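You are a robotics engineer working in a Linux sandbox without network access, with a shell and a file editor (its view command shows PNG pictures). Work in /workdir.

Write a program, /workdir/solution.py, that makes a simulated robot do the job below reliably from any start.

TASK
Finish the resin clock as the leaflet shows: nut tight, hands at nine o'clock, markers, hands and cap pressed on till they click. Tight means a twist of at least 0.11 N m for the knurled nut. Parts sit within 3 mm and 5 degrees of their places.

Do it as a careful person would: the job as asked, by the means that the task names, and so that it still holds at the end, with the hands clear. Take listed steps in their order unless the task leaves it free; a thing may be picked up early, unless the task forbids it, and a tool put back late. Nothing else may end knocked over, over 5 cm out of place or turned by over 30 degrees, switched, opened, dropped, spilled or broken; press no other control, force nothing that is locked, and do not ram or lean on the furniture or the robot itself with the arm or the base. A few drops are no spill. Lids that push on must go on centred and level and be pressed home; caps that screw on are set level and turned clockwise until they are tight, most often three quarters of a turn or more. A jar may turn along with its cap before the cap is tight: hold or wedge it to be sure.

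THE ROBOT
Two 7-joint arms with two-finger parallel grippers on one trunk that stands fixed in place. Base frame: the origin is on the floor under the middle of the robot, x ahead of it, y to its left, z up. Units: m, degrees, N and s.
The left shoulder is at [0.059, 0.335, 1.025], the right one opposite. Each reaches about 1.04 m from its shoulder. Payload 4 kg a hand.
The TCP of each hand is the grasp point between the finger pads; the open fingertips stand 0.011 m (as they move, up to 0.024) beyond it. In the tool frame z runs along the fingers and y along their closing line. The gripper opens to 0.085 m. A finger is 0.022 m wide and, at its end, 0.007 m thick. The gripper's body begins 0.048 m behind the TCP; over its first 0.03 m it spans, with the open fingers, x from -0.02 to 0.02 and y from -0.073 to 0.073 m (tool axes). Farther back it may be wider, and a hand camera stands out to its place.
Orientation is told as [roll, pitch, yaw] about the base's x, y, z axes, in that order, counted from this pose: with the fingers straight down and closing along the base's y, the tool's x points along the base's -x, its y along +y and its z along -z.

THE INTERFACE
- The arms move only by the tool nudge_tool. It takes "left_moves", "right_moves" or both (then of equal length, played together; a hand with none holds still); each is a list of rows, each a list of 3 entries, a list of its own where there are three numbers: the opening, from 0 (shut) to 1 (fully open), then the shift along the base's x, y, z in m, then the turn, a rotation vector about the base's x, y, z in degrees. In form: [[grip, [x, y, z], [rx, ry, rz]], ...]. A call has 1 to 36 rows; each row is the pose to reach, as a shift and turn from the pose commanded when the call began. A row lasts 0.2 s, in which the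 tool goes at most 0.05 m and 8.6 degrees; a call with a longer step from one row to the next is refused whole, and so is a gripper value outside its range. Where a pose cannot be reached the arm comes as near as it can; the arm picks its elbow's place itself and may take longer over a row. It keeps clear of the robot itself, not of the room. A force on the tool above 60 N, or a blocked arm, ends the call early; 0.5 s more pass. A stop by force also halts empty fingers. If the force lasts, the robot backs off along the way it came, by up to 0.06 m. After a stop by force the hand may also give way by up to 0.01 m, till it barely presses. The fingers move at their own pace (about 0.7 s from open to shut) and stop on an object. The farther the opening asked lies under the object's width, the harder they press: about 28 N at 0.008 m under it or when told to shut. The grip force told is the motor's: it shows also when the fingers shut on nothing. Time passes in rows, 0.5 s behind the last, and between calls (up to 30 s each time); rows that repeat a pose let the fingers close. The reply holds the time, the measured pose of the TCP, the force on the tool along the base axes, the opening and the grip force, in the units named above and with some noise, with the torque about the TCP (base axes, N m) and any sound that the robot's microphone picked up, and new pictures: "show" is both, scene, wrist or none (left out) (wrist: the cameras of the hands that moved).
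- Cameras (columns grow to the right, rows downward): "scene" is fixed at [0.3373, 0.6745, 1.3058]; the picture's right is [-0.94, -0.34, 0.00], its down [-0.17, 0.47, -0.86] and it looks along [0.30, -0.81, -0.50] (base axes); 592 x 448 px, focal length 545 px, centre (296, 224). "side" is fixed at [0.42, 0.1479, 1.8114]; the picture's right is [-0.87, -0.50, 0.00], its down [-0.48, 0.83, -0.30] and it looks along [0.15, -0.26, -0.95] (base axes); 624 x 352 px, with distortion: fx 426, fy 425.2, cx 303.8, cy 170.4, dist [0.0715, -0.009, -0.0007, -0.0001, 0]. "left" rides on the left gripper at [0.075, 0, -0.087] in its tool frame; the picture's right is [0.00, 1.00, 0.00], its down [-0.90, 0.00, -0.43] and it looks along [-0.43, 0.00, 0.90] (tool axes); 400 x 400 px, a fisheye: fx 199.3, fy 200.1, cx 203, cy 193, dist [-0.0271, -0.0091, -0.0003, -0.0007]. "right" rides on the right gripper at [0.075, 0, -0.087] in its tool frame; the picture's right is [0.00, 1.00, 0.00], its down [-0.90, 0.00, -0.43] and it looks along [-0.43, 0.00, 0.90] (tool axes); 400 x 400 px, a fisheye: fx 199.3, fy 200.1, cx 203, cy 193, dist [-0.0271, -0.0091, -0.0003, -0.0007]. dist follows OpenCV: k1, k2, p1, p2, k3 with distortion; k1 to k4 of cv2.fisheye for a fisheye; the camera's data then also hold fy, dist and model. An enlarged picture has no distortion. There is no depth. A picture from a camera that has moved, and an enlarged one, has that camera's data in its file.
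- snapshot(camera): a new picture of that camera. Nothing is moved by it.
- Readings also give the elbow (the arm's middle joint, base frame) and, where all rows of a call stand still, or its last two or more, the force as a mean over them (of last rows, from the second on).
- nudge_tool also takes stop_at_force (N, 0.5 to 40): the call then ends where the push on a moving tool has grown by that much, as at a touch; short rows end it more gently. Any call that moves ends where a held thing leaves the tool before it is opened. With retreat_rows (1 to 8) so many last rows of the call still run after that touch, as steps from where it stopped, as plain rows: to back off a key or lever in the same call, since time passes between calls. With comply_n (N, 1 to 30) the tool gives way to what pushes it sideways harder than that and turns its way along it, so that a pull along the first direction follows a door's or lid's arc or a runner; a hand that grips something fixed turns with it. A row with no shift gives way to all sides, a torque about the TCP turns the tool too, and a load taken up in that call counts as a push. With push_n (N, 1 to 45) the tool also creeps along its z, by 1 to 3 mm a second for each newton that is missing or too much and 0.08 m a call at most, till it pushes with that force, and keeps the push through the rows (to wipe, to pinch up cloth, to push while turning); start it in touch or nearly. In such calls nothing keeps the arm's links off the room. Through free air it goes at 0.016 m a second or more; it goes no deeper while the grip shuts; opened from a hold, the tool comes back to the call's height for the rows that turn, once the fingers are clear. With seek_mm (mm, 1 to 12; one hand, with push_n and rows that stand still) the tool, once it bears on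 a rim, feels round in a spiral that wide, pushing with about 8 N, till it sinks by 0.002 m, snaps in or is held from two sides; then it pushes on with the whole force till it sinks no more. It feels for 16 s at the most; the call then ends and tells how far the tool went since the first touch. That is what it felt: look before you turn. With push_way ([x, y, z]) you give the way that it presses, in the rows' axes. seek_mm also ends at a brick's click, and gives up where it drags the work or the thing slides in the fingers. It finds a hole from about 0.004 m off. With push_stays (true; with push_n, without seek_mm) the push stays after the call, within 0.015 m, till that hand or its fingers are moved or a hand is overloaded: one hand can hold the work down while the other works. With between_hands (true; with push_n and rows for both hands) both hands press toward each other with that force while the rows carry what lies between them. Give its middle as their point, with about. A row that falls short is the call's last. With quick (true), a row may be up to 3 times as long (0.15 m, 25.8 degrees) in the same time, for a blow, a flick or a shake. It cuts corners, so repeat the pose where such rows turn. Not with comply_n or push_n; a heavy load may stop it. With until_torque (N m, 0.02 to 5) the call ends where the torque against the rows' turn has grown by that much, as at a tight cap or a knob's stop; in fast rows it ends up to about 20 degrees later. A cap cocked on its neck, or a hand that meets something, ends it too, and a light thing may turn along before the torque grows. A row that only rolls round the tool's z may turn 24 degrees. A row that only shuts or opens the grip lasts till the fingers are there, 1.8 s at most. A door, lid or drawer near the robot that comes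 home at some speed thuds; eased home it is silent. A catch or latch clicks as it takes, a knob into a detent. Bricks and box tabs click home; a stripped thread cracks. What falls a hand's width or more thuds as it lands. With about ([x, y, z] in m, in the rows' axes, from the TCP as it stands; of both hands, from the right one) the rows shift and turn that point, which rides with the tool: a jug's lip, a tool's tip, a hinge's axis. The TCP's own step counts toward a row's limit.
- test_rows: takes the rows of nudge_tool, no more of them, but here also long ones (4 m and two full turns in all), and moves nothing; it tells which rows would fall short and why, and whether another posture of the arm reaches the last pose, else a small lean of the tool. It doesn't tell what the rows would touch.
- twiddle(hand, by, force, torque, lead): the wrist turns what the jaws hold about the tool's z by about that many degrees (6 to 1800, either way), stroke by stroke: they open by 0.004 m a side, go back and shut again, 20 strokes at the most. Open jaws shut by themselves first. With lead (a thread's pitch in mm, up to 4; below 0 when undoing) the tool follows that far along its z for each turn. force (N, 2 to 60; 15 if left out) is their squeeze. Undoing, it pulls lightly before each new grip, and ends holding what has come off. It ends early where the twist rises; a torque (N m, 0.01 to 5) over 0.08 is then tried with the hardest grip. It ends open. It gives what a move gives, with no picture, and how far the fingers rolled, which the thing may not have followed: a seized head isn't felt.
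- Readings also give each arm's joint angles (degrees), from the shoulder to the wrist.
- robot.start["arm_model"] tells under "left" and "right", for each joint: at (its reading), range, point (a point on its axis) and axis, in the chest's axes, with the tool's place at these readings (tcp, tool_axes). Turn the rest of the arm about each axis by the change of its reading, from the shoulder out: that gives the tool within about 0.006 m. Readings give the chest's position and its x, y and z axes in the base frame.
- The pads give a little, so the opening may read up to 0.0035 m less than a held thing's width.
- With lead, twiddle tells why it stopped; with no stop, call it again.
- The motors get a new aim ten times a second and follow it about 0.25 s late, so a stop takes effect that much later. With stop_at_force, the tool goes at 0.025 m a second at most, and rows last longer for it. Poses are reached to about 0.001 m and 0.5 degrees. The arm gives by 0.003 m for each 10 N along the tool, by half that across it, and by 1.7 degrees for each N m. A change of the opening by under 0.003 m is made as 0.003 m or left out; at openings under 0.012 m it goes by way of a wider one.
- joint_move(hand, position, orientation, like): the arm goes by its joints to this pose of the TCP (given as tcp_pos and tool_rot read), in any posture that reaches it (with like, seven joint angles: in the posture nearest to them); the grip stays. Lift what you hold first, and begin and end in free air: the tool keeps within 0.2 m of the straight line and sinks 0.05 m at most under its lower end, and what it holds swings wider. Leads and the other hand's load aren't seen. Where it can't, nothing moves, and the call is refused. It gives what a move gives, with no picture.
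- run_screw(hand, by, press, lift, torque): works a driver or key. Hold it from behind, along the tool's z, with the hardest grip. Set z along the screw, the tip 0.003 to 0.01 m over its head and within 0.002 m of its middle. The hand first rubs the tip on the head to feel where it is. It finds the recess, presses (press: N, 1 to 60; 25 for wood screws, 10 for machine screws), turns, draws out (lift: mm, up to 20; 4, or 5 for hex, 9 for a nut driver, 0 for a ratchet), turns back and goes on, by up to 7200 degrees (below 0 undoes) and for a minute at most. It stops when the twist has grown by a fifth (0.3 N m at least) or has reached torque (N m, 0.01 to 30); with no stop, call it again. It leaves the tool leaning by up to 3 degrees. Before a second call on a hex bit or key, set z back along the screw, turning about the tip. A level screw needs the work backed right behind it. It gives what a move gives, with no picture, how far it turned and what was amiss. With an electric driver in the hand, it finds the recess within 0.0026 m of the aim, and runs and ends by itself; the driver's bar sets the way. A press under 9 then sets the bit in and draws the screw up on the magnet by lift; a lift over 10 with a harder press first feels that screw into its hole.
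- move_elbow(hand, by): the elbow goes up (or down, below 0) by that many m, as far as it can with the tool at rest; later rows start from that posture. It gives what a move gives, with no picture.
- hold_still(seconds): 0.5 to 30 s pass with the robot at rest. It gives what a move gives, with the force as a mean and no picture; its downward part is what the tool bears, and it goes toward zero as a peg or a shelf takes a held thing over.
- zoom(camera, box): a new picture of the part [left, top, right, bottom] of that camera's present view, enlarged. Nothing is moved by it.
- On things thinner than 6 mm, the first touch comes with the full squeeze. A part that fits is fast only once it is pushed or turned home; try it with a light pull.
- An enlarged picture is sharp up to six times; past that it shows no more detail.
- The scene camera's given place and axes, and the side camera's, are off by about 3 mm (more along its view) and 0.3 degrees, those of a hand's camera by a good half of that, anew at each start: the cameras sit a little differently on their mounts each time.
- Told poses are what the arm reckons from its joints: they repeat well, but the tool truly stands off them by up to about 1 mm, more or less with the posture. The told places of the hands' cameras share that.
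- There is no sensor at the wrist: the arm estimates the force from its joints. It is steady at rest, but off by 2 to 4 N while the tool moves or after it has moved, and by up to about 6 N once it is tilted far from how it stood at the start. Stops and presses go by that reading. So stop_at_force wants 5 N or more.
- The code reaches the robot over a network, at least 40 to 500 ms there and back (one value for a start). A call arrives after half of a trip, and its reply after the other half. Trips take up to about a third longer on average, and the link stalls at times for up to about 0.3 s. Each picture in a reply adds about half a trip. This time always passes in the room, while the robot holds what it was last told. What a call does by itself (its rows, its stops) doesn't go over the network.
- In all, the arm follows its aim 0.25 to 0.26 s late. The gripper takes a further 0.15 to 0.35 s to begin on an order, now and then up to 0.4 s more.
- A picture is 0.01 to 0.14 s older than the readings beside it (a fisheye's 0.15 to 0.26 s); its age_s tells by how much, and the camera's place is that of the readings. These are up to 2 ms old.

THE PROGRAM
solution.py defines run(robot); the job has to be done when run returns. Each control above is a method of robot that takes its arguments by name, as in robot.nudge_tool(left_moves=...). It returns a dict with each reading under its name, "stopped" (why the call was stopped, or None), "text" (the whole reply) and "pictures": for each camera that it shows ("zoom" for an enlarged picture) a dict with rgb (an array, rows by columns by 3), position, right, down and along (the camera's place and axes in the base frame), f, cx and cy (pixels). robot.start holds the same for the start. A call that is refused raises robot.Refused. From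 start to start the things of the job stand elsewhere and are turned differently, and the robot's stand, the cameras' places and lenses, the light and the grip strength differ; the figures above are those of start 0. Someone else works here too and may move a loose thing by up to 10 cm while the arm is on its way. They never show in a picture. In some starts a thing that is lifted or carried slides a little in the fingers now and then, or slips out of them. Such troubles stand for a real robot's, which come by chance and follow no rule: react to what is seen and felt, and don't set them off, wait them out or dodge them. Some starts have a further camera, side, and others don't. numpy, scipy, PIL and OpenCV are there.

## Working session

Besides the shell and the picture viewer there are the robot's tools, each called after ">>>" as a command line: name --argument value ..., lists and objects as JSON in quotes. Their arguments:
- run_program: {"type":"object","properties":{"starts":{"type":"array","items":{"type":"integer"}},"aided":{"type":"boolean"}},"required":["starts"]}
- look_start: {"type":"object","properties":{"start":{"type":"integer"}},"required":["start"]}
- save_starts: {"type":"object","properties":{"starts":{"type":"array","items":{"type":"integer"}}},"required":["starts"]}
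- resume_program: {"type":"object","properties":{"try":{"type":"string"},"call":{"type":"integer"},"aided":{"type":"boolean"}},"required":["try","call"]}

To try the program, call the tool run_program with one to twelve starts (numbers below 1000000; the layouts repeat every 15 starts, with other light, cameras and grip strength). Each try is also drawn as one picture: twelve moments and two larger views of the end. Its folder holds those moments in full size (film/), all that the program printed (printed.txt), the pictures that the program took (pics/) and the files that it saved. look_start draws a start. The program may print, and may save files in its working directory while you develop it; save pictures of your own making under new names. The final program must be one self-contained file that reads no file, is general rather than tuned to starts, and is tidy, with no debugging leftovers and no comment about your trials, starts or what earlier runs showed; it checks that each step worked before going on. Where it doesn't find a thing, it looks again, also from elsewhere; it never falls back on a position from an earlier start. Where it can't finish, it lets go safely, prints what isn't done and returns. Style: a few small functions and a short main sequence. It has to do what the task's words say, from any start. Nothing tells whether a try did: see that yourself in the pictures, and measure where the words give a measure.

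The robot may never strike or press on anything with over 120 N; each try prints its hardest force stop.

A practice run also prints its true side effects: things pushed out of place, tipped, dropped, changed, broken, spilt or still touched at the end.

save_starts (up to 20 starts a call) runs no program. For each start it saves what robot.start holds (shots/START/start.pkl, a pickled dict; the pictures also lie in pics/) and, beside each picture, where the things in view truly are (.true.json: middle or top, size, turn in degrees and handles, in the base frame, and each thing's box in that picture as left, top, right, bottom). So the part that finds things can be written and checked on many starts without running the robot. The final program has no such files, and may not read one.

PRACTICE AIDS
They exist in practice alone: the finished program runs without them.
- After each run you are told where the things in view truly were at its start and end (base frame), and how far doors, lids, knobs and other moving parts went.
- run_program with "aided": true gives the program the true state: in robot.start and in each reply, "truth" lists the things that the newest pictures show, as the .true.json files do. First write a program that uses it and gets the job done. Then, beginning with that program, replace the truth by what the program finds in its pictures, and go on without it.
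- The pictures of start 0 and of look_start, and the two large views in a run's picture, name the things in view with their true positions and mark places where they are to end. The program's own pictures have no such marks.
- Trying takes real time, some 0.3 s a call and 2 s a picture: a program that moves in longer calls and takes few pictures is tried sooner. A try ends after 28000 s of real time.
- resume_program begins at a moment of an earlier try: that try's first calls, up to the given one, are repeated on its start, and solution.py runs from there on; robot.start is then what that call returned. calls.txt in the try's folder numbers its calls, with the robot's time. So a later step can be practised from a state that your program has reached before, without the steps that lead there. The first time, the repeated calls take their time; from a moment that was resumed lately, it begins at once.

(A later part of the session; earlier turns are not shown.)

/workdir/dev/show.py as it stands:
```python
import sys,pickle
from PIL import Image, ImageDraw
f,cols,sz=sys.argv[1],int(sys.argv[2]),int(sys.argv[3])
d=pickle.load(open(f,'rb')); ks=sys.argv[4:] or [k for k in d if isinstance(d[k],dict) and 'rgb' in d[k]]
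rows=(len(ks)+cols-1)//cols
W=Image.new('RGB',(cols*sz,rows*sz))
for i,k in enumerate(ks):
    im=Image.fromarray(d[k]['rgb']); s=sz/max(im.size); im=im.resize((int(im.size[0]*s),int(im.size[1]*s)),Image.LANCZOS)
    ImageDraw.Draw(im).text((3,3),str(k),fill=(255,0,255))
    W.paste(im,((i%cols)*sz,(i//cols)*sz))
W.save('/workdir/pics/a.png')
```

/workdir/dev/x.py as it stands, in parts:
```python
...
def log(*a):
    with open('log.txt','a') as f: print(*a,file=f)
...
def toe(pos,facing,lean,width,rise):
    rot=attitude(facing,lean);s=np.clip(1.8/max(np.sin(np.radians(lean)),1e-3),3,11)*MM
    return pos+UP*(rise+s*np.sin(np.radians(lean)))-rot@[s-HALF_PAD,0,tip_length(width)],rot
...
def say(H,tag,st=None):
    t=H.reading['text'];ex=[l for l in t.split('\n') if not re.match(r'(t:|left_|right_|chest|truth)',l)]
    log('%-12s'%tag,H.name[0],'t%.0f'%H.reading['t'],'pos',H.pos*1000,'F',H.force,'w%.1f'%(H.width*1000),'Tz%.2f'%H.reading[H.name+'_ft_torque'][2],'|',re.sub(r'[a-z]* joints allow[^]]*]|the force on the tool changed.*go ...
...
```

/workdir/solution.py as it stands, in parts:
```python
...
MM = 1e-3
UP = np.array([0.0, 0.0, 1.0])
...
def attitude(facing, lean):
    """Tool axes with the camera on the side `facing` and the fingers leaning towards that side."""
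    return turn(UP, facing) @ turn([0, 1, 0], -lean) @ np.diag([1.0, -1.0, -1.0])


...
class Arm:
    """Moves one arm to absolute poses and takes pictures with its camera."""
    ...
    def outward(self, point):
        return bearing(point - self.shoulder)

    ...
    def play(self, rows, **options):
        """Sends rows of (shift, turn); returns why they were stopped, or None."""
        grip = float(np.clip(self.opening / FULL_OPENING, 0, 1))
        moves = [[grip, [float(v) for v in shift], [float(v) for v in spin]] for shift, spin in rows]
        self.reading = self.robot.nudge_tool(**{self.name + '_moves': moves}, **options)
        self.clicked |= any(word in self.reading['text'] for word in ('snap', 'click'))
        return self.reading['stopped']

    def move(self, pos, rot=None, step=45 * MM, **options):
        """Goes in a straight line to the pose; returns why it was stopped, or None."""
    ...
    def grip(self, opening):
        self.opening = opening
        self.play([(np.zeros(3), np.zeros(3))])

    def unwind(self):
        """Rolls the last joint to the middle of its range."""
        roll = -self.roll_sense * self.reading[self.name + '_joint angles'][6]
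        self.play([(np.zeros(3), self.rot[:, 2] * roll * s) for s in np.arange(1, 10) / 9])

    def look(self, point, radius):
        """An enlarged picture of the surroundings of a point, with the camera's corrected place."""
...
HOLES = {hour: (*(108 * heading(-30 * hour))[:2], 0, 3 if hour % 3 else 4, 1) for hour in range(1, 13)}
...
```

```bash
cd /workdir && for d in $(ls -d runs/* | tail -2); do echo $d; grep -v '^grip\|^touch\|^set' $d/log.txt | sed 's/yaw.*//; s/truth//; s/[a-z]* marker \[/[/; s/pos.*|//' | cut -c1-150 | tr -s ' ' | tr '\n' ';' | sed 's/==/\n==/g'; done
```

```text
runs/017_start14

== brass marker 12 lean 26 off (0, 1.2); height [ 0. -0.6 -1.3]; height [-0. 0.1 9.6]; push 10 [-0.2 0.5 -0.8] [-5.3 -0.1 8.4] False; push 15 [-0.2 0.5 -0.9] [-8.5 -1.8 14.6] False; push 20 [-0. 0.5 -1. ] [-11.2 -2.9 19.5] False; push 28 [-0. 0.4 -1.2] [-13.9 -3.8 27.1] False;
== brass marker 3 lean 15 off (2, 0); b3_0 [733. -88. 788.] tilt 1 ; height [ 0.7 -0. 8. ]; b3_1 [733. -88. 784.] tilt 1 ;seek r t97 the right tool went since the first touch: [-0.0041, -0.0034, -0.0045]; height [-3.4 -3.4 3.7]; x [729. -92. 780.] tilt 5 ; b3_2 [729. -92. 780.] tilt 5 ; height [ 0.9 0.3 15.3]; push 10 [ 1.3 1.3 15.3] [-3.2 -0.7 9.2] False; push 15 [ 2. 1.6 14.7] [-4.9 -0.5 15. ] False; push 20 [ 2.8 2.3 14.5] [-6. -1.1 19.5] False; push 28 [ 3.9 3.4 13.8] [-5.3 -1. 26.8] False; b3_3 [732. -77. 784.] tilt 92 ;
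== brass marker 6 lean 15 off (-1, -1); height [-0.1 0.1 -1.5]; height [ 0.1 0.8 10.1]; push 10 [ 0.2 0.5 -0.2] [-3.5 -2.3 9.1] False; push 15 [ 0.2 0.5 -0.3] [-5.6 -3.5 14.8] False; push 20 [ 0.3 0.6 -0.3] [-7.6 -5. 20.3] False; push 28 [ 0.3 0.6 -0.4] [-10.3 -7.4 28.6] False;
== brass marker 9 lean 19 off (-2.5, 2); height [ 0.1 -0.2 -1.4]; height [ 0.1 0.4 10.2]; push 10 [ 0.4 0.8 -0.4] [-2.8 -1.5 10.1] False; push 15 [ 0.4 0.8 -0.5] [-5.2 -3.3 15.2] False; push 20 [ 0.4 0.8 -0.5] [-7. -4.3 19.4] False; push 28 [ 0.9 1.6 -1.8] [-11.5 -6.6 27.7] False;
== white marker 1 lean 25 off (0, 1.2); w1_0 [823. -32. 789.] tilt 0 ; height [ 1.1 -0.5 7.1]; w1_1 [824. -33. 784.] tilt 1 ;seek l t211 the left tool went since the first touch: [-0.0024, -0.0067, -0.0039]; height [-0.7 -7.8 3.4]; x [823. -41. 780.] tilt 0 ; w1_2 [823. -41. 780.] tilt 0 ; height [ 0.5 0.4 14.7]; push 10 [ 2.1 1.4 13.7] [0.8 2.1 9.1] False; push 15 [ 2.9 1.4 13.2] [-1.3 3.3 14.6] False; push 20 [ 3.1 1.4 13. ] [-2.8 4.9 19.1] False; push 28 [ 4.7 1.2 12.5] [-5.4 6.6 26.8] False; w1_3 [822. -40. 780.] tilt 5 ;
== white marker 2 lean 22 off (2, 0); w2_0 [786. -73. 789.] tilt 0 ; height [0.8 0. 7.7]; w2_1 [787. -74. 783.] tilt 0 ;seek l t260 the left tool went since the first touch: [-0.0047, -0.0054, -0.0038]; height [-3.9 -5.7 3.9]; x [782. -79. 780.] tilt 1 ; w2_2 [782. -79. 780.] tilt 1 ; height [ 1.1 0.5 15. ]; push 10 [ 2.6 -0.6 14.4] [-0.4 1. 9.2] False; push 15 [ 3.2 -0.9 14.2] [-1.1 1.4 14.6] False; push 20 [ 3.9 -1. 13.7] [-2.7 2.4 19.4] False; push 28 [ 5. -1.3 13. ] [-4.4 3.3 26.5] False; w2_3 [783. -79. 781.] tilt 4 ;
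== white marker 10 lean 15 off (-1, -1); w10_0 [783. 113. 789.] tilt 4 ; height [ 0.3 -0. 7.3]; w10_1 [784. 113. 784.] tilt 4 ;seek l t308 the left tool went since the first touch: [-0.001, -0.0057, -0.005]; height [-0.8 -5.6 2.8]; x [783. 107. 779.] tilt 2 ; w10_2 [783. 107. 779.] tilt 2 ; height [ 0.9 0.7 14.7]; push 10 [ 2.3 1.3 14. ] [2.1 0.9 8.7] False; push 15 [ 3.2 1.5 13.5] [ 1.1 1.8 15. ] False; push 20 [ 3.6 1.5 13.2] [-0.5 2.6 19.2] False; push 28 [ 4.5 1.7 12.7] [-3.7 4.1 27.8] False; w10_3 [783. 108. 780.] tilt 4 ;
== white marker 7 lean 15 off (-2.5, 2); w7_0 [634. 76. 789.] tilt 0 ; height [ 0.5 -0.4 7.9]; w7_1 [635. 75. 784.] tilt 0 ;seek l t355 the left tool went since the first touch: [-0.0056, -0.0005, -0.006]; height [-5. -0.8 1.8]; x [631. 74. 780.] tilt 44 ; height [ 0. -0.4 9.2]; push 10 [-0.2 0.4 -0.5] [-3.2 1.7 9.8] False; push 15 [-0.2 0.4 -0.6] [-5.4 2.9 15.8] False; push 20 [-0.1 0.4 -0.6] [-7.1 3.7 20.3] False; push 28 [-0.1 0.3 -0.7] [-9.6 5.3 27.7] False;runs/017_start6

== brass marker 12 lean 15 off (0, 0); b12_0 [ 837. -181. 790.] tilt 1 ; height [0.3 0.3 6.3]; b12_1 [ 838. -180. 782.] tilt 2 ;seek r t65 the right tool went since the first touch: [-0.0017, -0.0024, -0.0036]; height [-1.4 -2.3 2.5]; x [ 837. -182. 780.] tilt 10 ; b12_2 [ 837. -182. 780.] tilt 9 ; height [-0.1 0.7 16.7]; push 10 [ 2.3 0.8 16.5] [-0.8 2.9 9.4] False; push 15 [ 4.1 1.2 15.1] [ 1.7 2.8 14. ] False; push 20 [ 2.1 0.7 12.1] [-2.5 2.8 17.3] True; push 28 [ 3.1 0.5 11.1] [-5.5 2.2 26.5] False; b12_3 [ 838. -181. 776.] tilt 0 ;
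== brass marker 3 lean 15 off (1, 1); b3_0 [ 731. -287. 790.] tilt 0 ; height [-0.2 -0.1 7.7]; b3_1 [ 731. -287. 784.] tilt 0 ;seek r t112 the right tool went since the first touch: [0.0007, -0.0026, -0.0052]; height [ 0.7 -2.7 2.4]; x [ 731. -290. 780.] tilt 10 ; b3_2 [ 730. -290. 780.] tilt 8 ; height [-0.1 0.2 16.7]; push 10 [ 0.3 0.3 16.5] [-3. 0.2 10.7] False; push 15 [ 0.6 0.2 16.5] [-3.3 0.5 14.4] False; push 20 [ 0.9 0.4 16.3] [-5.2 0.4 19.6] False; push 28 [ 1.2 0.8 16. ] [-6.7 0.5 27. ] False; b3_3 [ 730. -290. 781.] tilt 7 ;
== brass marker 6 lean 15 off (-2, 0); b6_0 [ 620. -180. 789.] tilt 1 ; height [ 0. -0.1 7.9]; b6_1 [ 620. -180. 784.] tilt 3 ;seek r t155 the right tool went since the first touch: [0.0045, 0.0002, -0.0033] stopped in row 3 (right hand): it sank and bears again, or ; height [4.8 0.2 4.4]; x [ 624. -180. 781.] tilt 10 ; b6_2 [ 624. -180. 781.] tilt 9 ; height [ 0.2 0. 17.4]; push 10 [ 0.4 0.1 17.2] [-1.3 -0.3 10.1] False; push 15 [ 0.7 0.3 17.1] [-2.5 -0.5 14.6] False; push 20 [ 1.2 1. 16.9] [-3.7 -1.1 19.3] False; push 28 [ 1.7 1.4 16.5] [-6.2 -1.3 28.7] False; b6_3 [ 624. -180. 781.] tilt 8 ;
== brass marker 9 lean 15 off (0, 3); b9_0 [731. -69. 789.] tilt 1 ; height [ 0.3 -0.6 7.7]; b9_1 [730. -70. 784.] tilt 1 ;seek r t201 the right tool went since the first touch: [0.0003, -0.0044, -0.005]; height [ 1.2 -4.3 2.8]; x [732. -74. 780.] tilt 2 ; b9_2 [732. -74. 780.] tilt 2 ; height [ 1.7 0.7 16.4]; push 10 [ 2.7 1.5 15.9] [-4.1 0.7 9.9] False; push 15 [ 3. 1.9 15.7] [-4.5 0.5 14.3] False; push 20 [ 3.6 2. 15.8] [-6.6 -0.3 20.2] False; push 28 [ 4.6 2.9 15.2] [-8.5 -1.3 28.2] False; b9_3 [732. -74. 781.] tilt 5 ;
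== white marker 1 lean 46 off (0, 0); w1_0 [ 824. -234. 789.] tilt 1 ; height [ 0.9 -0.2 7.4]; w1_1 [ 825. -234. 784.] tilt 1 ;seek l t251 the left tool went since the first touch: [-0.0002, -0.0044, -0.0051] stopped in row 3 (left hand): it sank and bears again, or ; height [ 1. -4.7 2.2]; x [ 824. -238. 780.] tilt 8 ; w1_2 [ 824. -238. 780.] tilt 6 ; height [ 0.6 -0.4 15.5]; push 10 [ 1. -0.4 15.3] [-3.2 3.2 8.9] False; push 15 [ 3.2 -0.2 14.7] [-3.9 4.4 13. ] False; push 20 [ 5.1 0.1 14. ] [-5.2 4.9 18.3] False; push 28 [ 9.8 -1.8 14.1] [-1. 3.4 1.3] False; w1_3 [ 825. -237. 780.] tilt 9 ;
== white marker 2 lean 44 off (1, 1); w2_0 [ 785. -272. 789.] tilt 2 ; height [0.5 0.2 7.8]; w2_1 [ 786. -272. 784.] tilt 2 ;seek l t301 the left tool went since the first touch: [-0.0091, -0.009, -0.0058] stops so far: 1; height [-8.6 -9.7 1.8]; x [ 821. -245. 780.] tilt 9 ; x [ 778. -282. 780.] tilt 4 ; w2_2 [ 821. -245. 780.] tilt 9 ; w2_2 [ 778. -282. 780.] tilt 4 ; height [-0.4 0.1 8.9]; push 10 [3. 0.7 8.2] [0.3 1.3 7.6] False; push 15 [ 4.4 -0.1 7.8] [-2.2 3.4 13.9] False; push 20 [ 5.4 -0.4 7.1] [-3.6 4.7 19. ] False; push 28 [ 8.7 -1.7 7.1] [-0.4 1.1 0.9] False; w2_3 [ 821. -245. 780.] tilt 9 ; w2_3 [ 779. -283. 780.] tilt 8 ;
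```

```bash
cd /workdir && grep -A1 '^==' runs/017_start14/log.txt | cut -c1-150 | head -12; python3 dev/show.py runs/017_start6/out.pkl 6 250 b12_0 b12_1 b12_2 b12_3 b3_0 b3_1 b3_2 b3_3 b9_0 b9_1 b9_2 b9_3 w1_0 w1_1 w1_2 w1_3 w2_0 w2_1
```

```text
== brass marker 12 lean 26 off (0, 1.2)
grip         r t40 pos [ 576.7 -375.2  787.6] F [ 0.7 -0.3 -3. ] w19.6 Tz0.15 | 
--
== brass marker 3 lean 15 off (2, 0)
grip         r t73 pos [ 553.4 -305.5  787.4] F [ 0.  -1.6 -1. ] w19.6 Tz0.27 | 
--
== brass marker 6 lean 15 off (-1, -1)
grip         r t120 pos [ 603.4 -252.4  786.8] F [ 1.7  0.3 -1.1] w19.6 Tz0.09 | 
--
== brass marker 9 lean 19 off (-2.5, 2)
grip         r t150 pos [ 573.1 -197.5  787. ] F [-0.7  0.  -0.8] w0.0 Tz0.16 | 
--
```

View /workdir/pics/a.png

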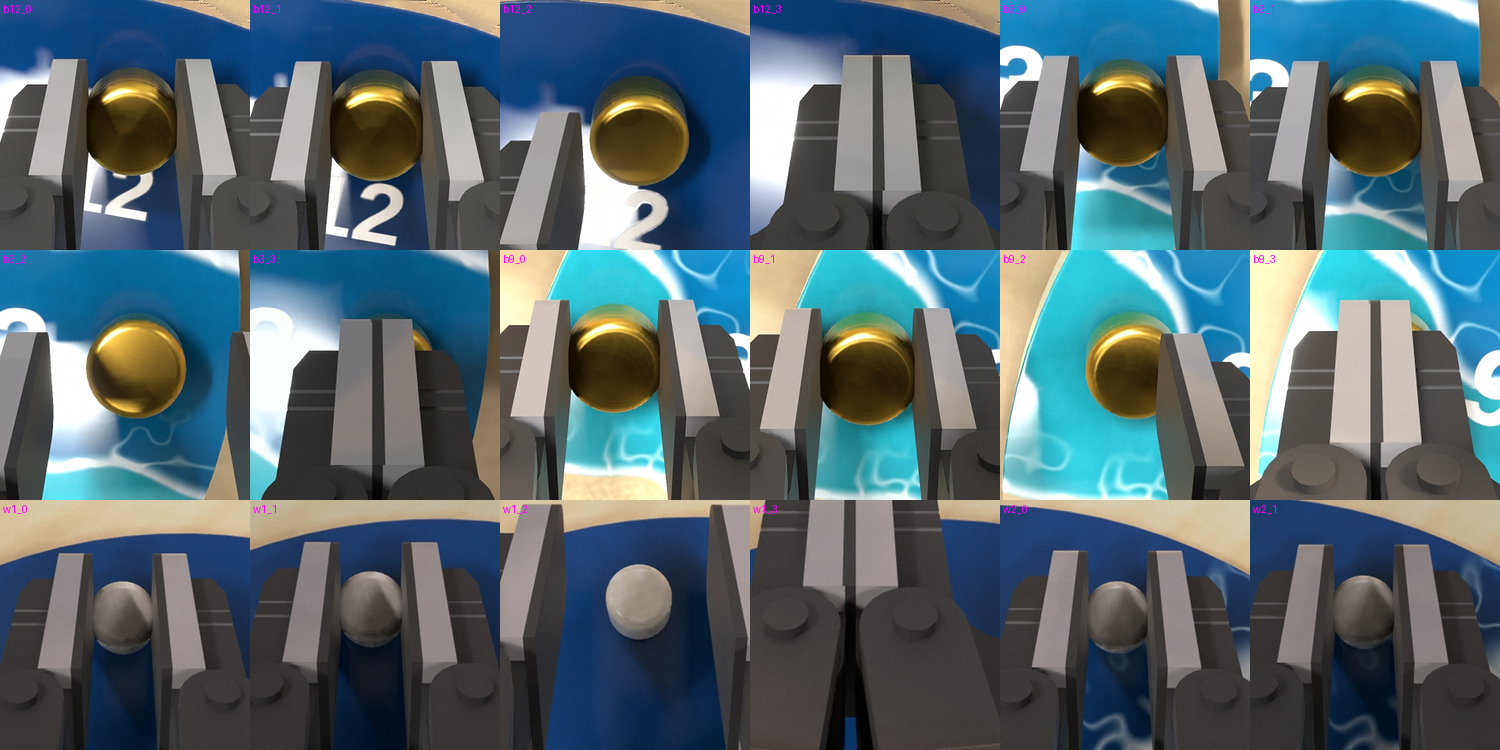

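View /workdir/runs/017_start14/film.png

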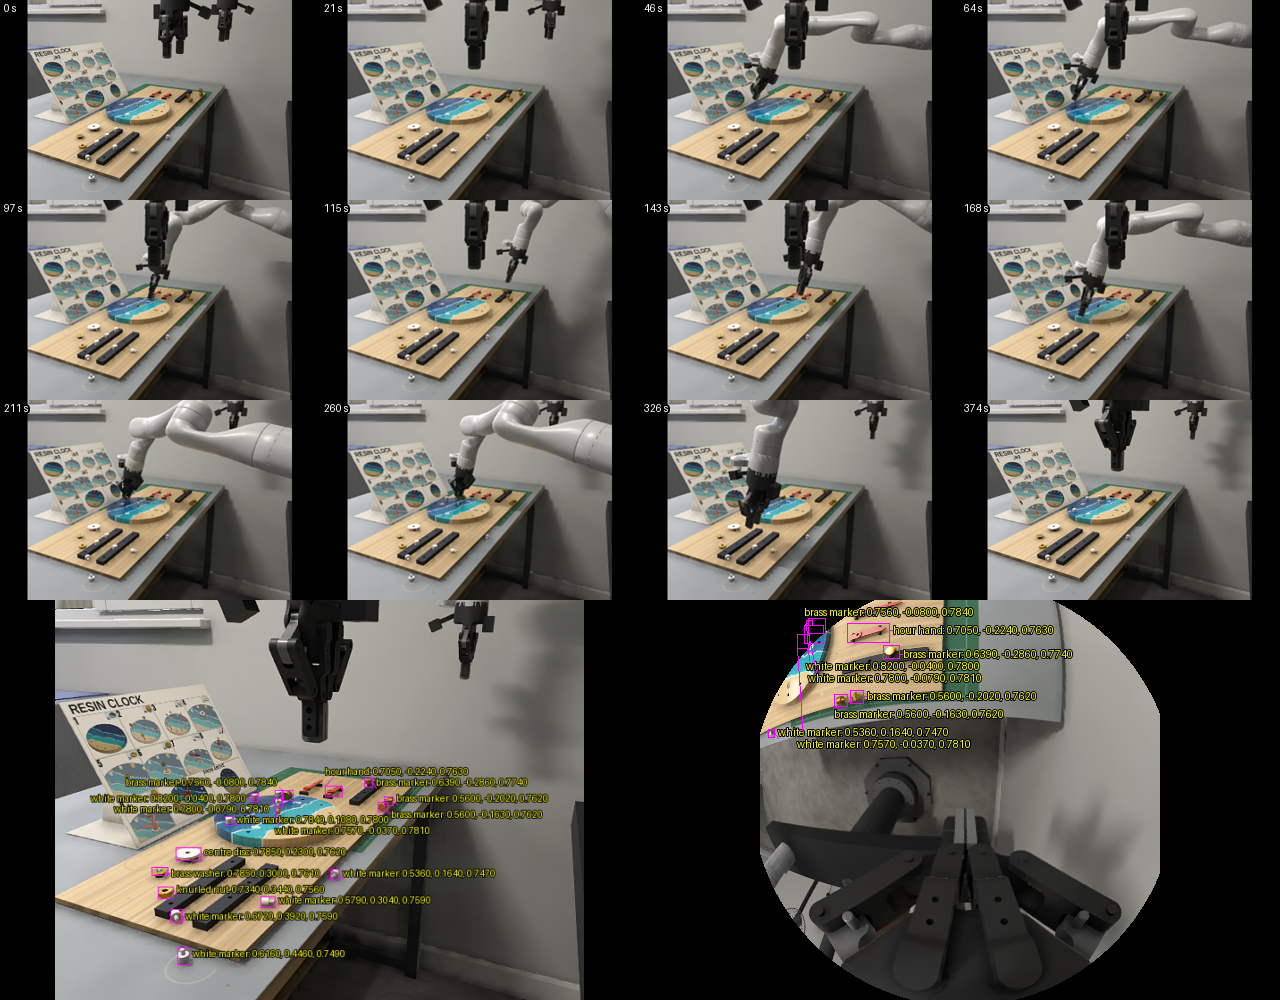

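```bash
cd /workdir && cat > dev/e.py <<'E'
def go(robot):
    L,R=Arm(robot,'left'),Arm(robot,'right');T=robot.start['truth']
    yc=[t for t in T if t['name']=='centre disc'][0]['centre'][1]-0.21;C=np.array([0.73,yc,0.774])
    for H in(L,R): H.move(np.array([0.45,H.side*0.42,1.05]));H.unwind()
    for H,name,w,h,hour in((R,'brass marker',0.02,12,6),(L,'white marker',0.014,11,7)):
        for t in [t for t in T if t['name']==name and t['tilt']<20]:
            P=np.array(t['centre'])+UP*(4-h/2)*MM;Q=C+np.array(HOLES[hour][:3])*MM
            lean=15;log('==',name,hour,'lean',lean)
            p,r=toe(P,H.outward(P),lean,w,0.0012);H.opening=w+0.012
            H.move(H.pos*[1,1,0]+UP*0.87);H.move(p+UP*0.07,r);H.move(p-r[:,2]*0.03)
            H.move(p,stop_at_force=8);H.grip(0);say(H,'grip')
            H.move(p+UP*0.075);say(H,'lift')
            p,r=toe(Q,H.outward(Q),lean,w,0.0012)
            st=H.move(p+UP*0.06,r);say(H,'carry')
            if H.width<0.01 or st: log(H.reading['text'][-400:]);continue
            H.move(p+UP*0.013)
            for off in [(x,0) for x in(8,5,3,2,1.5,1,.5,0,-.5,-1,-1.5,-2,-3)]+[(0,y) for y in(-2,-1.5,-1,-.5,0,.5,1,1.5,2)]:
                q=p+np.r_[off,0]*MM;H.move(q+UP*0.0105);F0=H.force;a=(H.pos-p)*1000
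                H.move(q+UP*0.002,step=0.001,stop_at_force=5);b=(H.pos-p)*1000
                H.play([(np.zeros(3),np.zeros(3))]*3,push_n=8,push_way=[0,0,-1]);c=(H.pos-p)*1000;F=H.force-F0
                H.look(Q,0.01);tt=[(np.array(t['centre'])*1000-Q*1000,t['tilt']) for t in robot.last if np.linalg.norm(t['centre']-Q)<0.03]
                log(off,a[:2],b,c,'F',F,*(tt[0] if tt else ()),'snap' if 'snap' in H.reading['text'] else '')
                H.move(H.pos+UP*0.009)
            H.move(p+[0.02,0,0.012]);H.move(p+[0.02,0,0.0085]);H.grip(0.035);H.move(H.pos+UP*0.05)
            break
        H.move(H.pos+UP*0.05);H.move(np.array([0.45,H.side*0.42,1.05]),attitude(0,0))
E
cat src/*.py dev/x.py dev/e.py > solution.py
```

```text
(no output)
```

>>> run_program --starts '[14]' --aided true

```text
start 14: the program ran to its end; ended at 328 s after 256 calls; force stops 0; side effects: none; picture: runs/018_start14/film.png
truly, at the start (base frame, m): centre disc middle [0.785, 0.23, 0.762], turned -90.0 degrees; brass washer middle [0.785, 0.3, 0.761], turned -90.0 degrees; brass marker middle [0.581, -0.376, 0.762], turned 81.0 degrees; brass marker middle [0.556, -0.305, 0.762], turned -159.0 degrees; brass marker middle [0.606, -0.252, 0.762], turned 6.0 degrees; brass marker middle [0.575, -0.197, 0.762], turned -169.0 degrees; white marker middle [0.695, 0.225, 0.765], turned -90.0 degrees; white marker middle [0.695, 0.275, 0.765], turned -90.0 degrees; white marker middle [0.695, 0.325, 0.765], turned -90.0 degrees; white marker middle [0.671, 0.392, 0.759], turned -117.0 degrees; white marker middle [0.536, 0.164, 0.747], turned -173.0 degrees; white marker middle [0.579, 0.304, 0.759], turned -57.0 degrees; white marker middle [0.63, 0.325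, 0.765], turned -90.0 degrees; white marker middle [0.616, 0.446, 0.749], turned 49.0 degrees; knurled nut middle [0.734, 0.344, 0.756], turned -39.0 degrees; hour hand middle [0.705, -0.224, 0.763], turned 90.0 degrees
truly, at the end (base frame, m): centre disc middle [0.785, 0.23, 0.762], turned -90.0 degrees; brass washer middle [0.785, 0.3, 0.761], turned -90.0 degrees; brass marker middle [0.642, 0.02, 0.784], turned 114.0 degrees; brass marker middle [0.556, -0.305, 0.762], turned -159.0 degrees; brass marker middle [0.606, -0.252, 0.762], turned 6.0 degrees; brass marker middle [0.575, -0.197, 0.762], turned -169.0 degrees; white marker middle [0.656, 0.073, 0.783], turned -105.0 degrees; white marker middle [0.695, 0.275, 0.765], turned -90.0 degrees; white marker middle [0.695, 0.325, 0.765], turned -90.0 degrees; white marker middle [0.672, 0.392, 0.759], turned -117.0 degrees; white marker middle [0.536, 0.164, 0.747], turned -173.0 degrees; white marker middle [0.579, 0.304, 0.759], turned -57.0 degrees; white marker middle [0.63, 0.325, 0.765], turned -90.0 degrees; white marker middle [0.616, 0.446, 0.749], turned 49.0 degrees; knurled nut middle [0.734, 0.344, 0.756], turned -39.0 degrees; hour hand middle [0.705, -0.224, 0.763], turned 90.0 degrees
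```

```bash
cd /workdir && for d in $(ls -d runs/* | tail -1); do cut -c1-260 $d/log.txt | tr -s ' '; done
```

```text
== brass marker 6 lean 15
grip r t40 pos [ 578.7 -376. 787.8] F [ 1.4 0.4 -0.5] w19.6 Tz0.07 | 
lift r t41 pos [ 578.7 -375.5 861.7] F [ 0.1 0.7 -0.3] w19.6 Tz0.08 | 
carry r t44 pos [620.4 18.8 861.2] F [-0.5 2.1 -1.6] w19.3 Tz0.12 | 
(8, 0) [7.7 0.3] [ 7.4 0.3 11.5] [ 8.5 0.7 11.3] F [-3.2 -2.1 9.7] [ 9. 1. 10.] 0 
(5, 0) [4.9 0.1] [ 4.7 0. 11.4] [ 4.8 0.1 11.4] F [-2.8 -2.3 8.5] [ 5. -0. 10.] 0 
(3, 0) [2.9 0.5] [ 2.5 0.5 11.4] [ 2.8 0.7 11.4] F [-2. -1.5 3.6] [ 3. 1. 10.] 0 
(2, 0) [2.3 0.2] [ 2. 0.1 11.3] [ 2.1 0.1 11.3] F [-2.4 -0.7 5.7] [ 2. -0. 10.] 0 
(1.5, 0) [0.9 0.7] [0.9 0.6 9.5] [0.7 0.7 8.9] F [-2.5 -2.4 7.4] [ 1. -0. 8.] 3 
(1, 0) [0.8 0.4] [0.9 0.6 9.3] [0.9 0.5 8.8] F [-2.5 -1.6 6.7] [ 1. -0. 8.] 3 
(0.5, 0) [0.8 0.4] [1. 0.5 9.2] [1. 0.5 8.9] F [-2.5 -1.1 6.4] [ 1. -0. 8.] 3 
(0, 0) [0.5 0.4] [0.4 0.1 9.3] [0.5 0.3 9. ] F [-1.6 -0.6 6.1] [ 0. -0. 8.] 2 
(-0.5, 0) [-0.1 0. ] [-0.1 0. 9.1] [-0.1 0. 8.7] F [-3. -2.1 6.6] [ 0. -0. 7.] 1 
(-1, 0) [-0.6 -0.3] [-0.4 -0.2 9.3] [-0.5 -0.2 8.8] F [-1.1 0.3 6.6] [ 0. -0. 8.] 2 
(-1.5, 0) [-0.6 -0.1] [-1.2 -0.2 9.4] [-0.9 -0.2 8.6] F [-0.2 0.3 6.3] [ 0. -0. 7.] 2 
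(-2, 0) [-2.1 -0.4] [-2.3 -0.2 9.1] [-1.9 -0.2 8.4] F [-5.1 -2.9 7.3] [-1. -0. 7.] 6 
(-3, 0) [-3.8 1.4] [-3.7 0.1 11.4] [-3.4 0.7 11.3] F [-2.3 -3.7 7.6] [-3. 1. 10.] 5 
(0, -2) [ 0. -2.8] [ 0.7 -2.1 11.4] [ 0.7 -1.9 11.3] F [-2.5 -2.3 8.2] [ 2. -2. 10.] 4 
(0, -1.5) [ 0.4 -0.9] [ 0.3 -0.9 10.8] [ 0.2 -0.9 10.8] F [-2.8 -1.9 7.9] [ 1. -1. 10.] 4 
(0, -1) [ 0.1 -0.3] [-0.6 0. 11.1] [-0.8 -0.2 8.3] F [-4.4 1.4 7.7] [ 0. -0. 8.] 2 
(0, -0.5) [ 0.7 -0.2] [0.1 0.1 8.9] [-0.1 -0.2 8.3] F [ 0.9 -2. 5.6] [ 0. -0. 8.] 0 
(0, 0) [ 0.2 -0.2] [ 0. -0.2 9.1] [0. 0. 8.4] F [-2.2 -1.9 8.5] [ 0. -0. 8.] 0 
(0, 0.5) [0. 0.5] [ 0.3 -0.1 9.2] [0.3 0. 8.7] F [-1.7 -1.7 8.2] [ 0. -0. 8.] 0 
(0, 1) [0.5 0.5] [0.3 0.4 9.2] [0.3 0.4 8.5] F [-2.1 -1.7 7.2] [ 0. -0. 8.] 1 
(0, 1.5) [0.7 0.7] [0.5 0.5 9.1] [0.6 0.6 8.3] F [-2.6 -2.1 8.6] [ 0. -0. 8.] 2 
(0, 2) [0.5 1.1] [0.1 1.1 9.1] [0.3 1.1 8.3] F [-0.2 -2.2 6.4] [0. 1. 8.] 2 
== white marker 7 lean 15
grip l t185 pos [692.1 225.5 790.7] F [-0.2 1.3 0.6] w13.7 Tz-0.11 | 
lift l t186 pos [693.2 224.8 866. ] F [1. 0.4 0. ] w13.7 Tz-0.23 | 
carry l t188 pos [633.9 74.9 861.4] F [0.2 0.3 0. ] w13.7 Tz-0.01 | 
(8, 0) [8. 0.7] [8.6 0.2 7.4] [ 8.7 -0. 7.4] F [-2. 0.4 8.4] [ 9.5 -1. 10. ] 1 
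(5, 0) [5.7 0.6] [ 5.1 -0.4 7.3] [ 5.1 -0.3 7.3] F [-1.6 0.4 6.4] [ 5.5 -1. 10. ] 1 
(3, 0) [ 3.2 -0.6] [3.2 0.2 7.3] [ 3.5 -0. 7.3] F [-1.5 1.6 7.4] [ 4.5 -1. 9. ] 1 
(2, 0) [ 1.8 -0. ] [1.8 0.1 7.1] [ 2. -0.3 7.1] F [-1.5 -0.1 9.2] [ 2.5 -1. 9. ] 1 
(1.5, 0) [ 1.8 -0.1] [0.4 0.3 7.5] [0.4 0.2 5.3] F [-6.5 2.2 7.5] [ 0.5 -0. 7. ] 4 
(1, 0) [1.3 0.5] [0.7 0.1 7.4] [ 0.6 -0. 5.3] F [-5. 5.1 7.6] [ 0.5 -0. 7. ] 4 
(0.5, 0) [ 1.1 -0.2] [0.6 0.1 6.2] [0.5 0.3 5.6] F [0.1 1.2 7.1] [ 0.5 -0. 8. ] 4 
(0, 0) [-0.3 -0.1] [0.7 0.4 5.4] [ 0.1 -0. 4.7] F [-2.2 0.5 6.4] [ 0.5 -0. 7. ] 4 
(-0.5, 0) [-0.2 -0.3] [-0.2 0.3 5.5] [0. 0.3 4. ] F [-0.8 2.2 7. ] [ 0.5 -0. 6. ] 2 
(-1, 0) [-0.3 0.4] [-0.1 0.5 5.9] [-0.2 0.4 5.3] F [0.5 2.5 7.8] [ 0.5 -0. 7. ] 2 
(-1.5, 0) [-0.8 -0.1] [-0.6 0.4 5.4] [-0.4 0.5 4.9] F [-2.4 1.8 8.2] [ 0.5 -0. 7. ] 1 
(-2, 0) [-1.9 -0.1] [-0.6 0.3 5.5] [-0.6 0.3 5.1] F [-1.6 0.4 7. ] [-0.5 -0. 7. ] 1 
(-3, 0) [-3. 0.4] [-2.8 0.5 7.1] [-1.7 0.4 5.2] F [0.4 0.7 5.4] [-0.5 -0. 8. ] 3 
(0, -2) [ 0.1 -1.6] [ 0.4 -2.2 7. ] [ 0.5 -2.3 7. ] F [-2. 2.4 7.3] [ 1.5 -3. 10. ] 2 
(0, -1.5) [ 0.2 -1.9] [ 0. -1.9 7. ] [ 0.3 -2.2 7. ] F [-1.7 1.5 7.2] [ 1.5 -3. 9. ] 2 
(0, -1) [-0.3 -1.7] [ 0.3 -0.8 7. ] [ 0.7 -1.1 7. ] F [-0.4 1.6 7.8] [ 1.5 -2. 9. ] 2 
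(0, -0.5) [-0.4 -1.2] [-0.6 0.1 7.2] [-0.5 0.1 4.9] F [-5.7 2.8 7.5] [-0.5 -0. 8. ] 1 
(0, 0) [0.1 0.5] [-0.6 0.3 6.1] [-0.7 0.2 4.6] F [-4.9 4.3 9.2] [ 0.5 -0. 7. ] 1 
(0, 0.5) [0.2 0.4] [-0.3 0.4 5.9] [-0.5 0.4 5.3] F [-3.5 -0.4 6.6] [ 0.5 -0. 8. ] 1 
(0, 1) [0.1 0.7] [-0.3 0.7 5.7] [-0.6 0.7 4.9] F [-1.9 0.6 8.4] [ 0.5 -0. 7. ] 1 
(0, 1.5) [0.5 1.2] [-0.4 1. 5.4] [-0.4 0.8 4.6] F [-2.8 1.6 8.2] [ 0.5 -0. 7. ] 1 
(0, 2) [0. 2.3] [-0.3 1. 5.5] [-0.3 1.1 5.3] F [-1.5 0.1 7.1] [ 0.5 -0. 8. ] 1 
```

```bash
cd /workdir
cat dev/m.py; grep -n "board" dev/*.py | head
```

```text
from util import *
d=pickle.load(open('../runs/010_start1/out.pkl','rb'))
def side(p,c,hw,z0,z1,res=0.00007):
    v=p['position']-c;v[2]=0;e=np.cross([0,0,1],unit(v))
    Z,S=np.meshgrid(np.arange(z1,z0,-res),np.arange(-hw,hw,res),indexing='ij')
    P=np.array([c[0],c[1],0])+S[...,None]*e+Z[...,None]*[0,0,1]
    u=project(p,P.reshape(-1,3)).astype(np.float32).reshape(*Z.shape,2);im=cv2.remap(p['rgb'],u[...,0],u[...,1],cv2.INTER_CUBIC)
    for z in np.arange(np.ceil(z0*1000),z1*1000):
        r=int(round((z1-z/1000)/res));cv2.line(im,(0,r),(14 if z%5==0 else 6,r),(255,0,255))
        if z%5==0:cv2.putText(im,'%d'%z,(16,r+4),0,0.4,(255,0,255))
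    for s in range(-int(hw*1000),int(hw*1000)+1):
        q=int(round((s/1000+hw)/res));cv2.line(im,(q,0),(q,14 if s%5==0 else 6),(255,0,255))
    return im
k=400/380
print(tri([d['s0'],d['s1'],d['s2']],np.array([[196,281],[209,313],[215,313]])*k))
print('hour',tri([d['hour0'],d['hour1']],np.array([[182,198],[181,202]])*k),'min',tri([d['min0'],d['min1']],np.array([[181,193],[183,204]])*k))
cap=tri([d['minw0'],d['minw1'],d['hourw0'],d['hourw1']],np.array([[322,243],[303,232],[331,315],[307,259]])*k);print('cap',cap)
c=np.array([0.73,-0.13,0.78])
ims=[side(d['s2'],c,0.012,0.770,0.818),side(d['cap1'],cap,0.014,0.745,0.793),side(d['hour1'],np.array([0.705,-0.35,0.76]),0.016,0.745,0.793),side(d['min1'],np.array([0.77,-0.35,0.76]),0.016,0.745,0.793)]
h=min(i.shape[0] for i in ims);a=np.hstack([i[:h] for i in ims])
b=np.hstack([ortho(d['hourw0'],0.69,0.72,-0.425,-0.32,0.762,0.00013),ortho(d['minw0'],0.755,0.785,-0.455,-0.32,0.762,0.00013)][:2])
W=max(a.shape[1],b.shape[1]);save(np.vstack([np.pad(x,((0,0),(0,W-x.shape[1]),(0,0))) for x in(a,b)]))
dev/t.py:9:            L['board']=0.751
```

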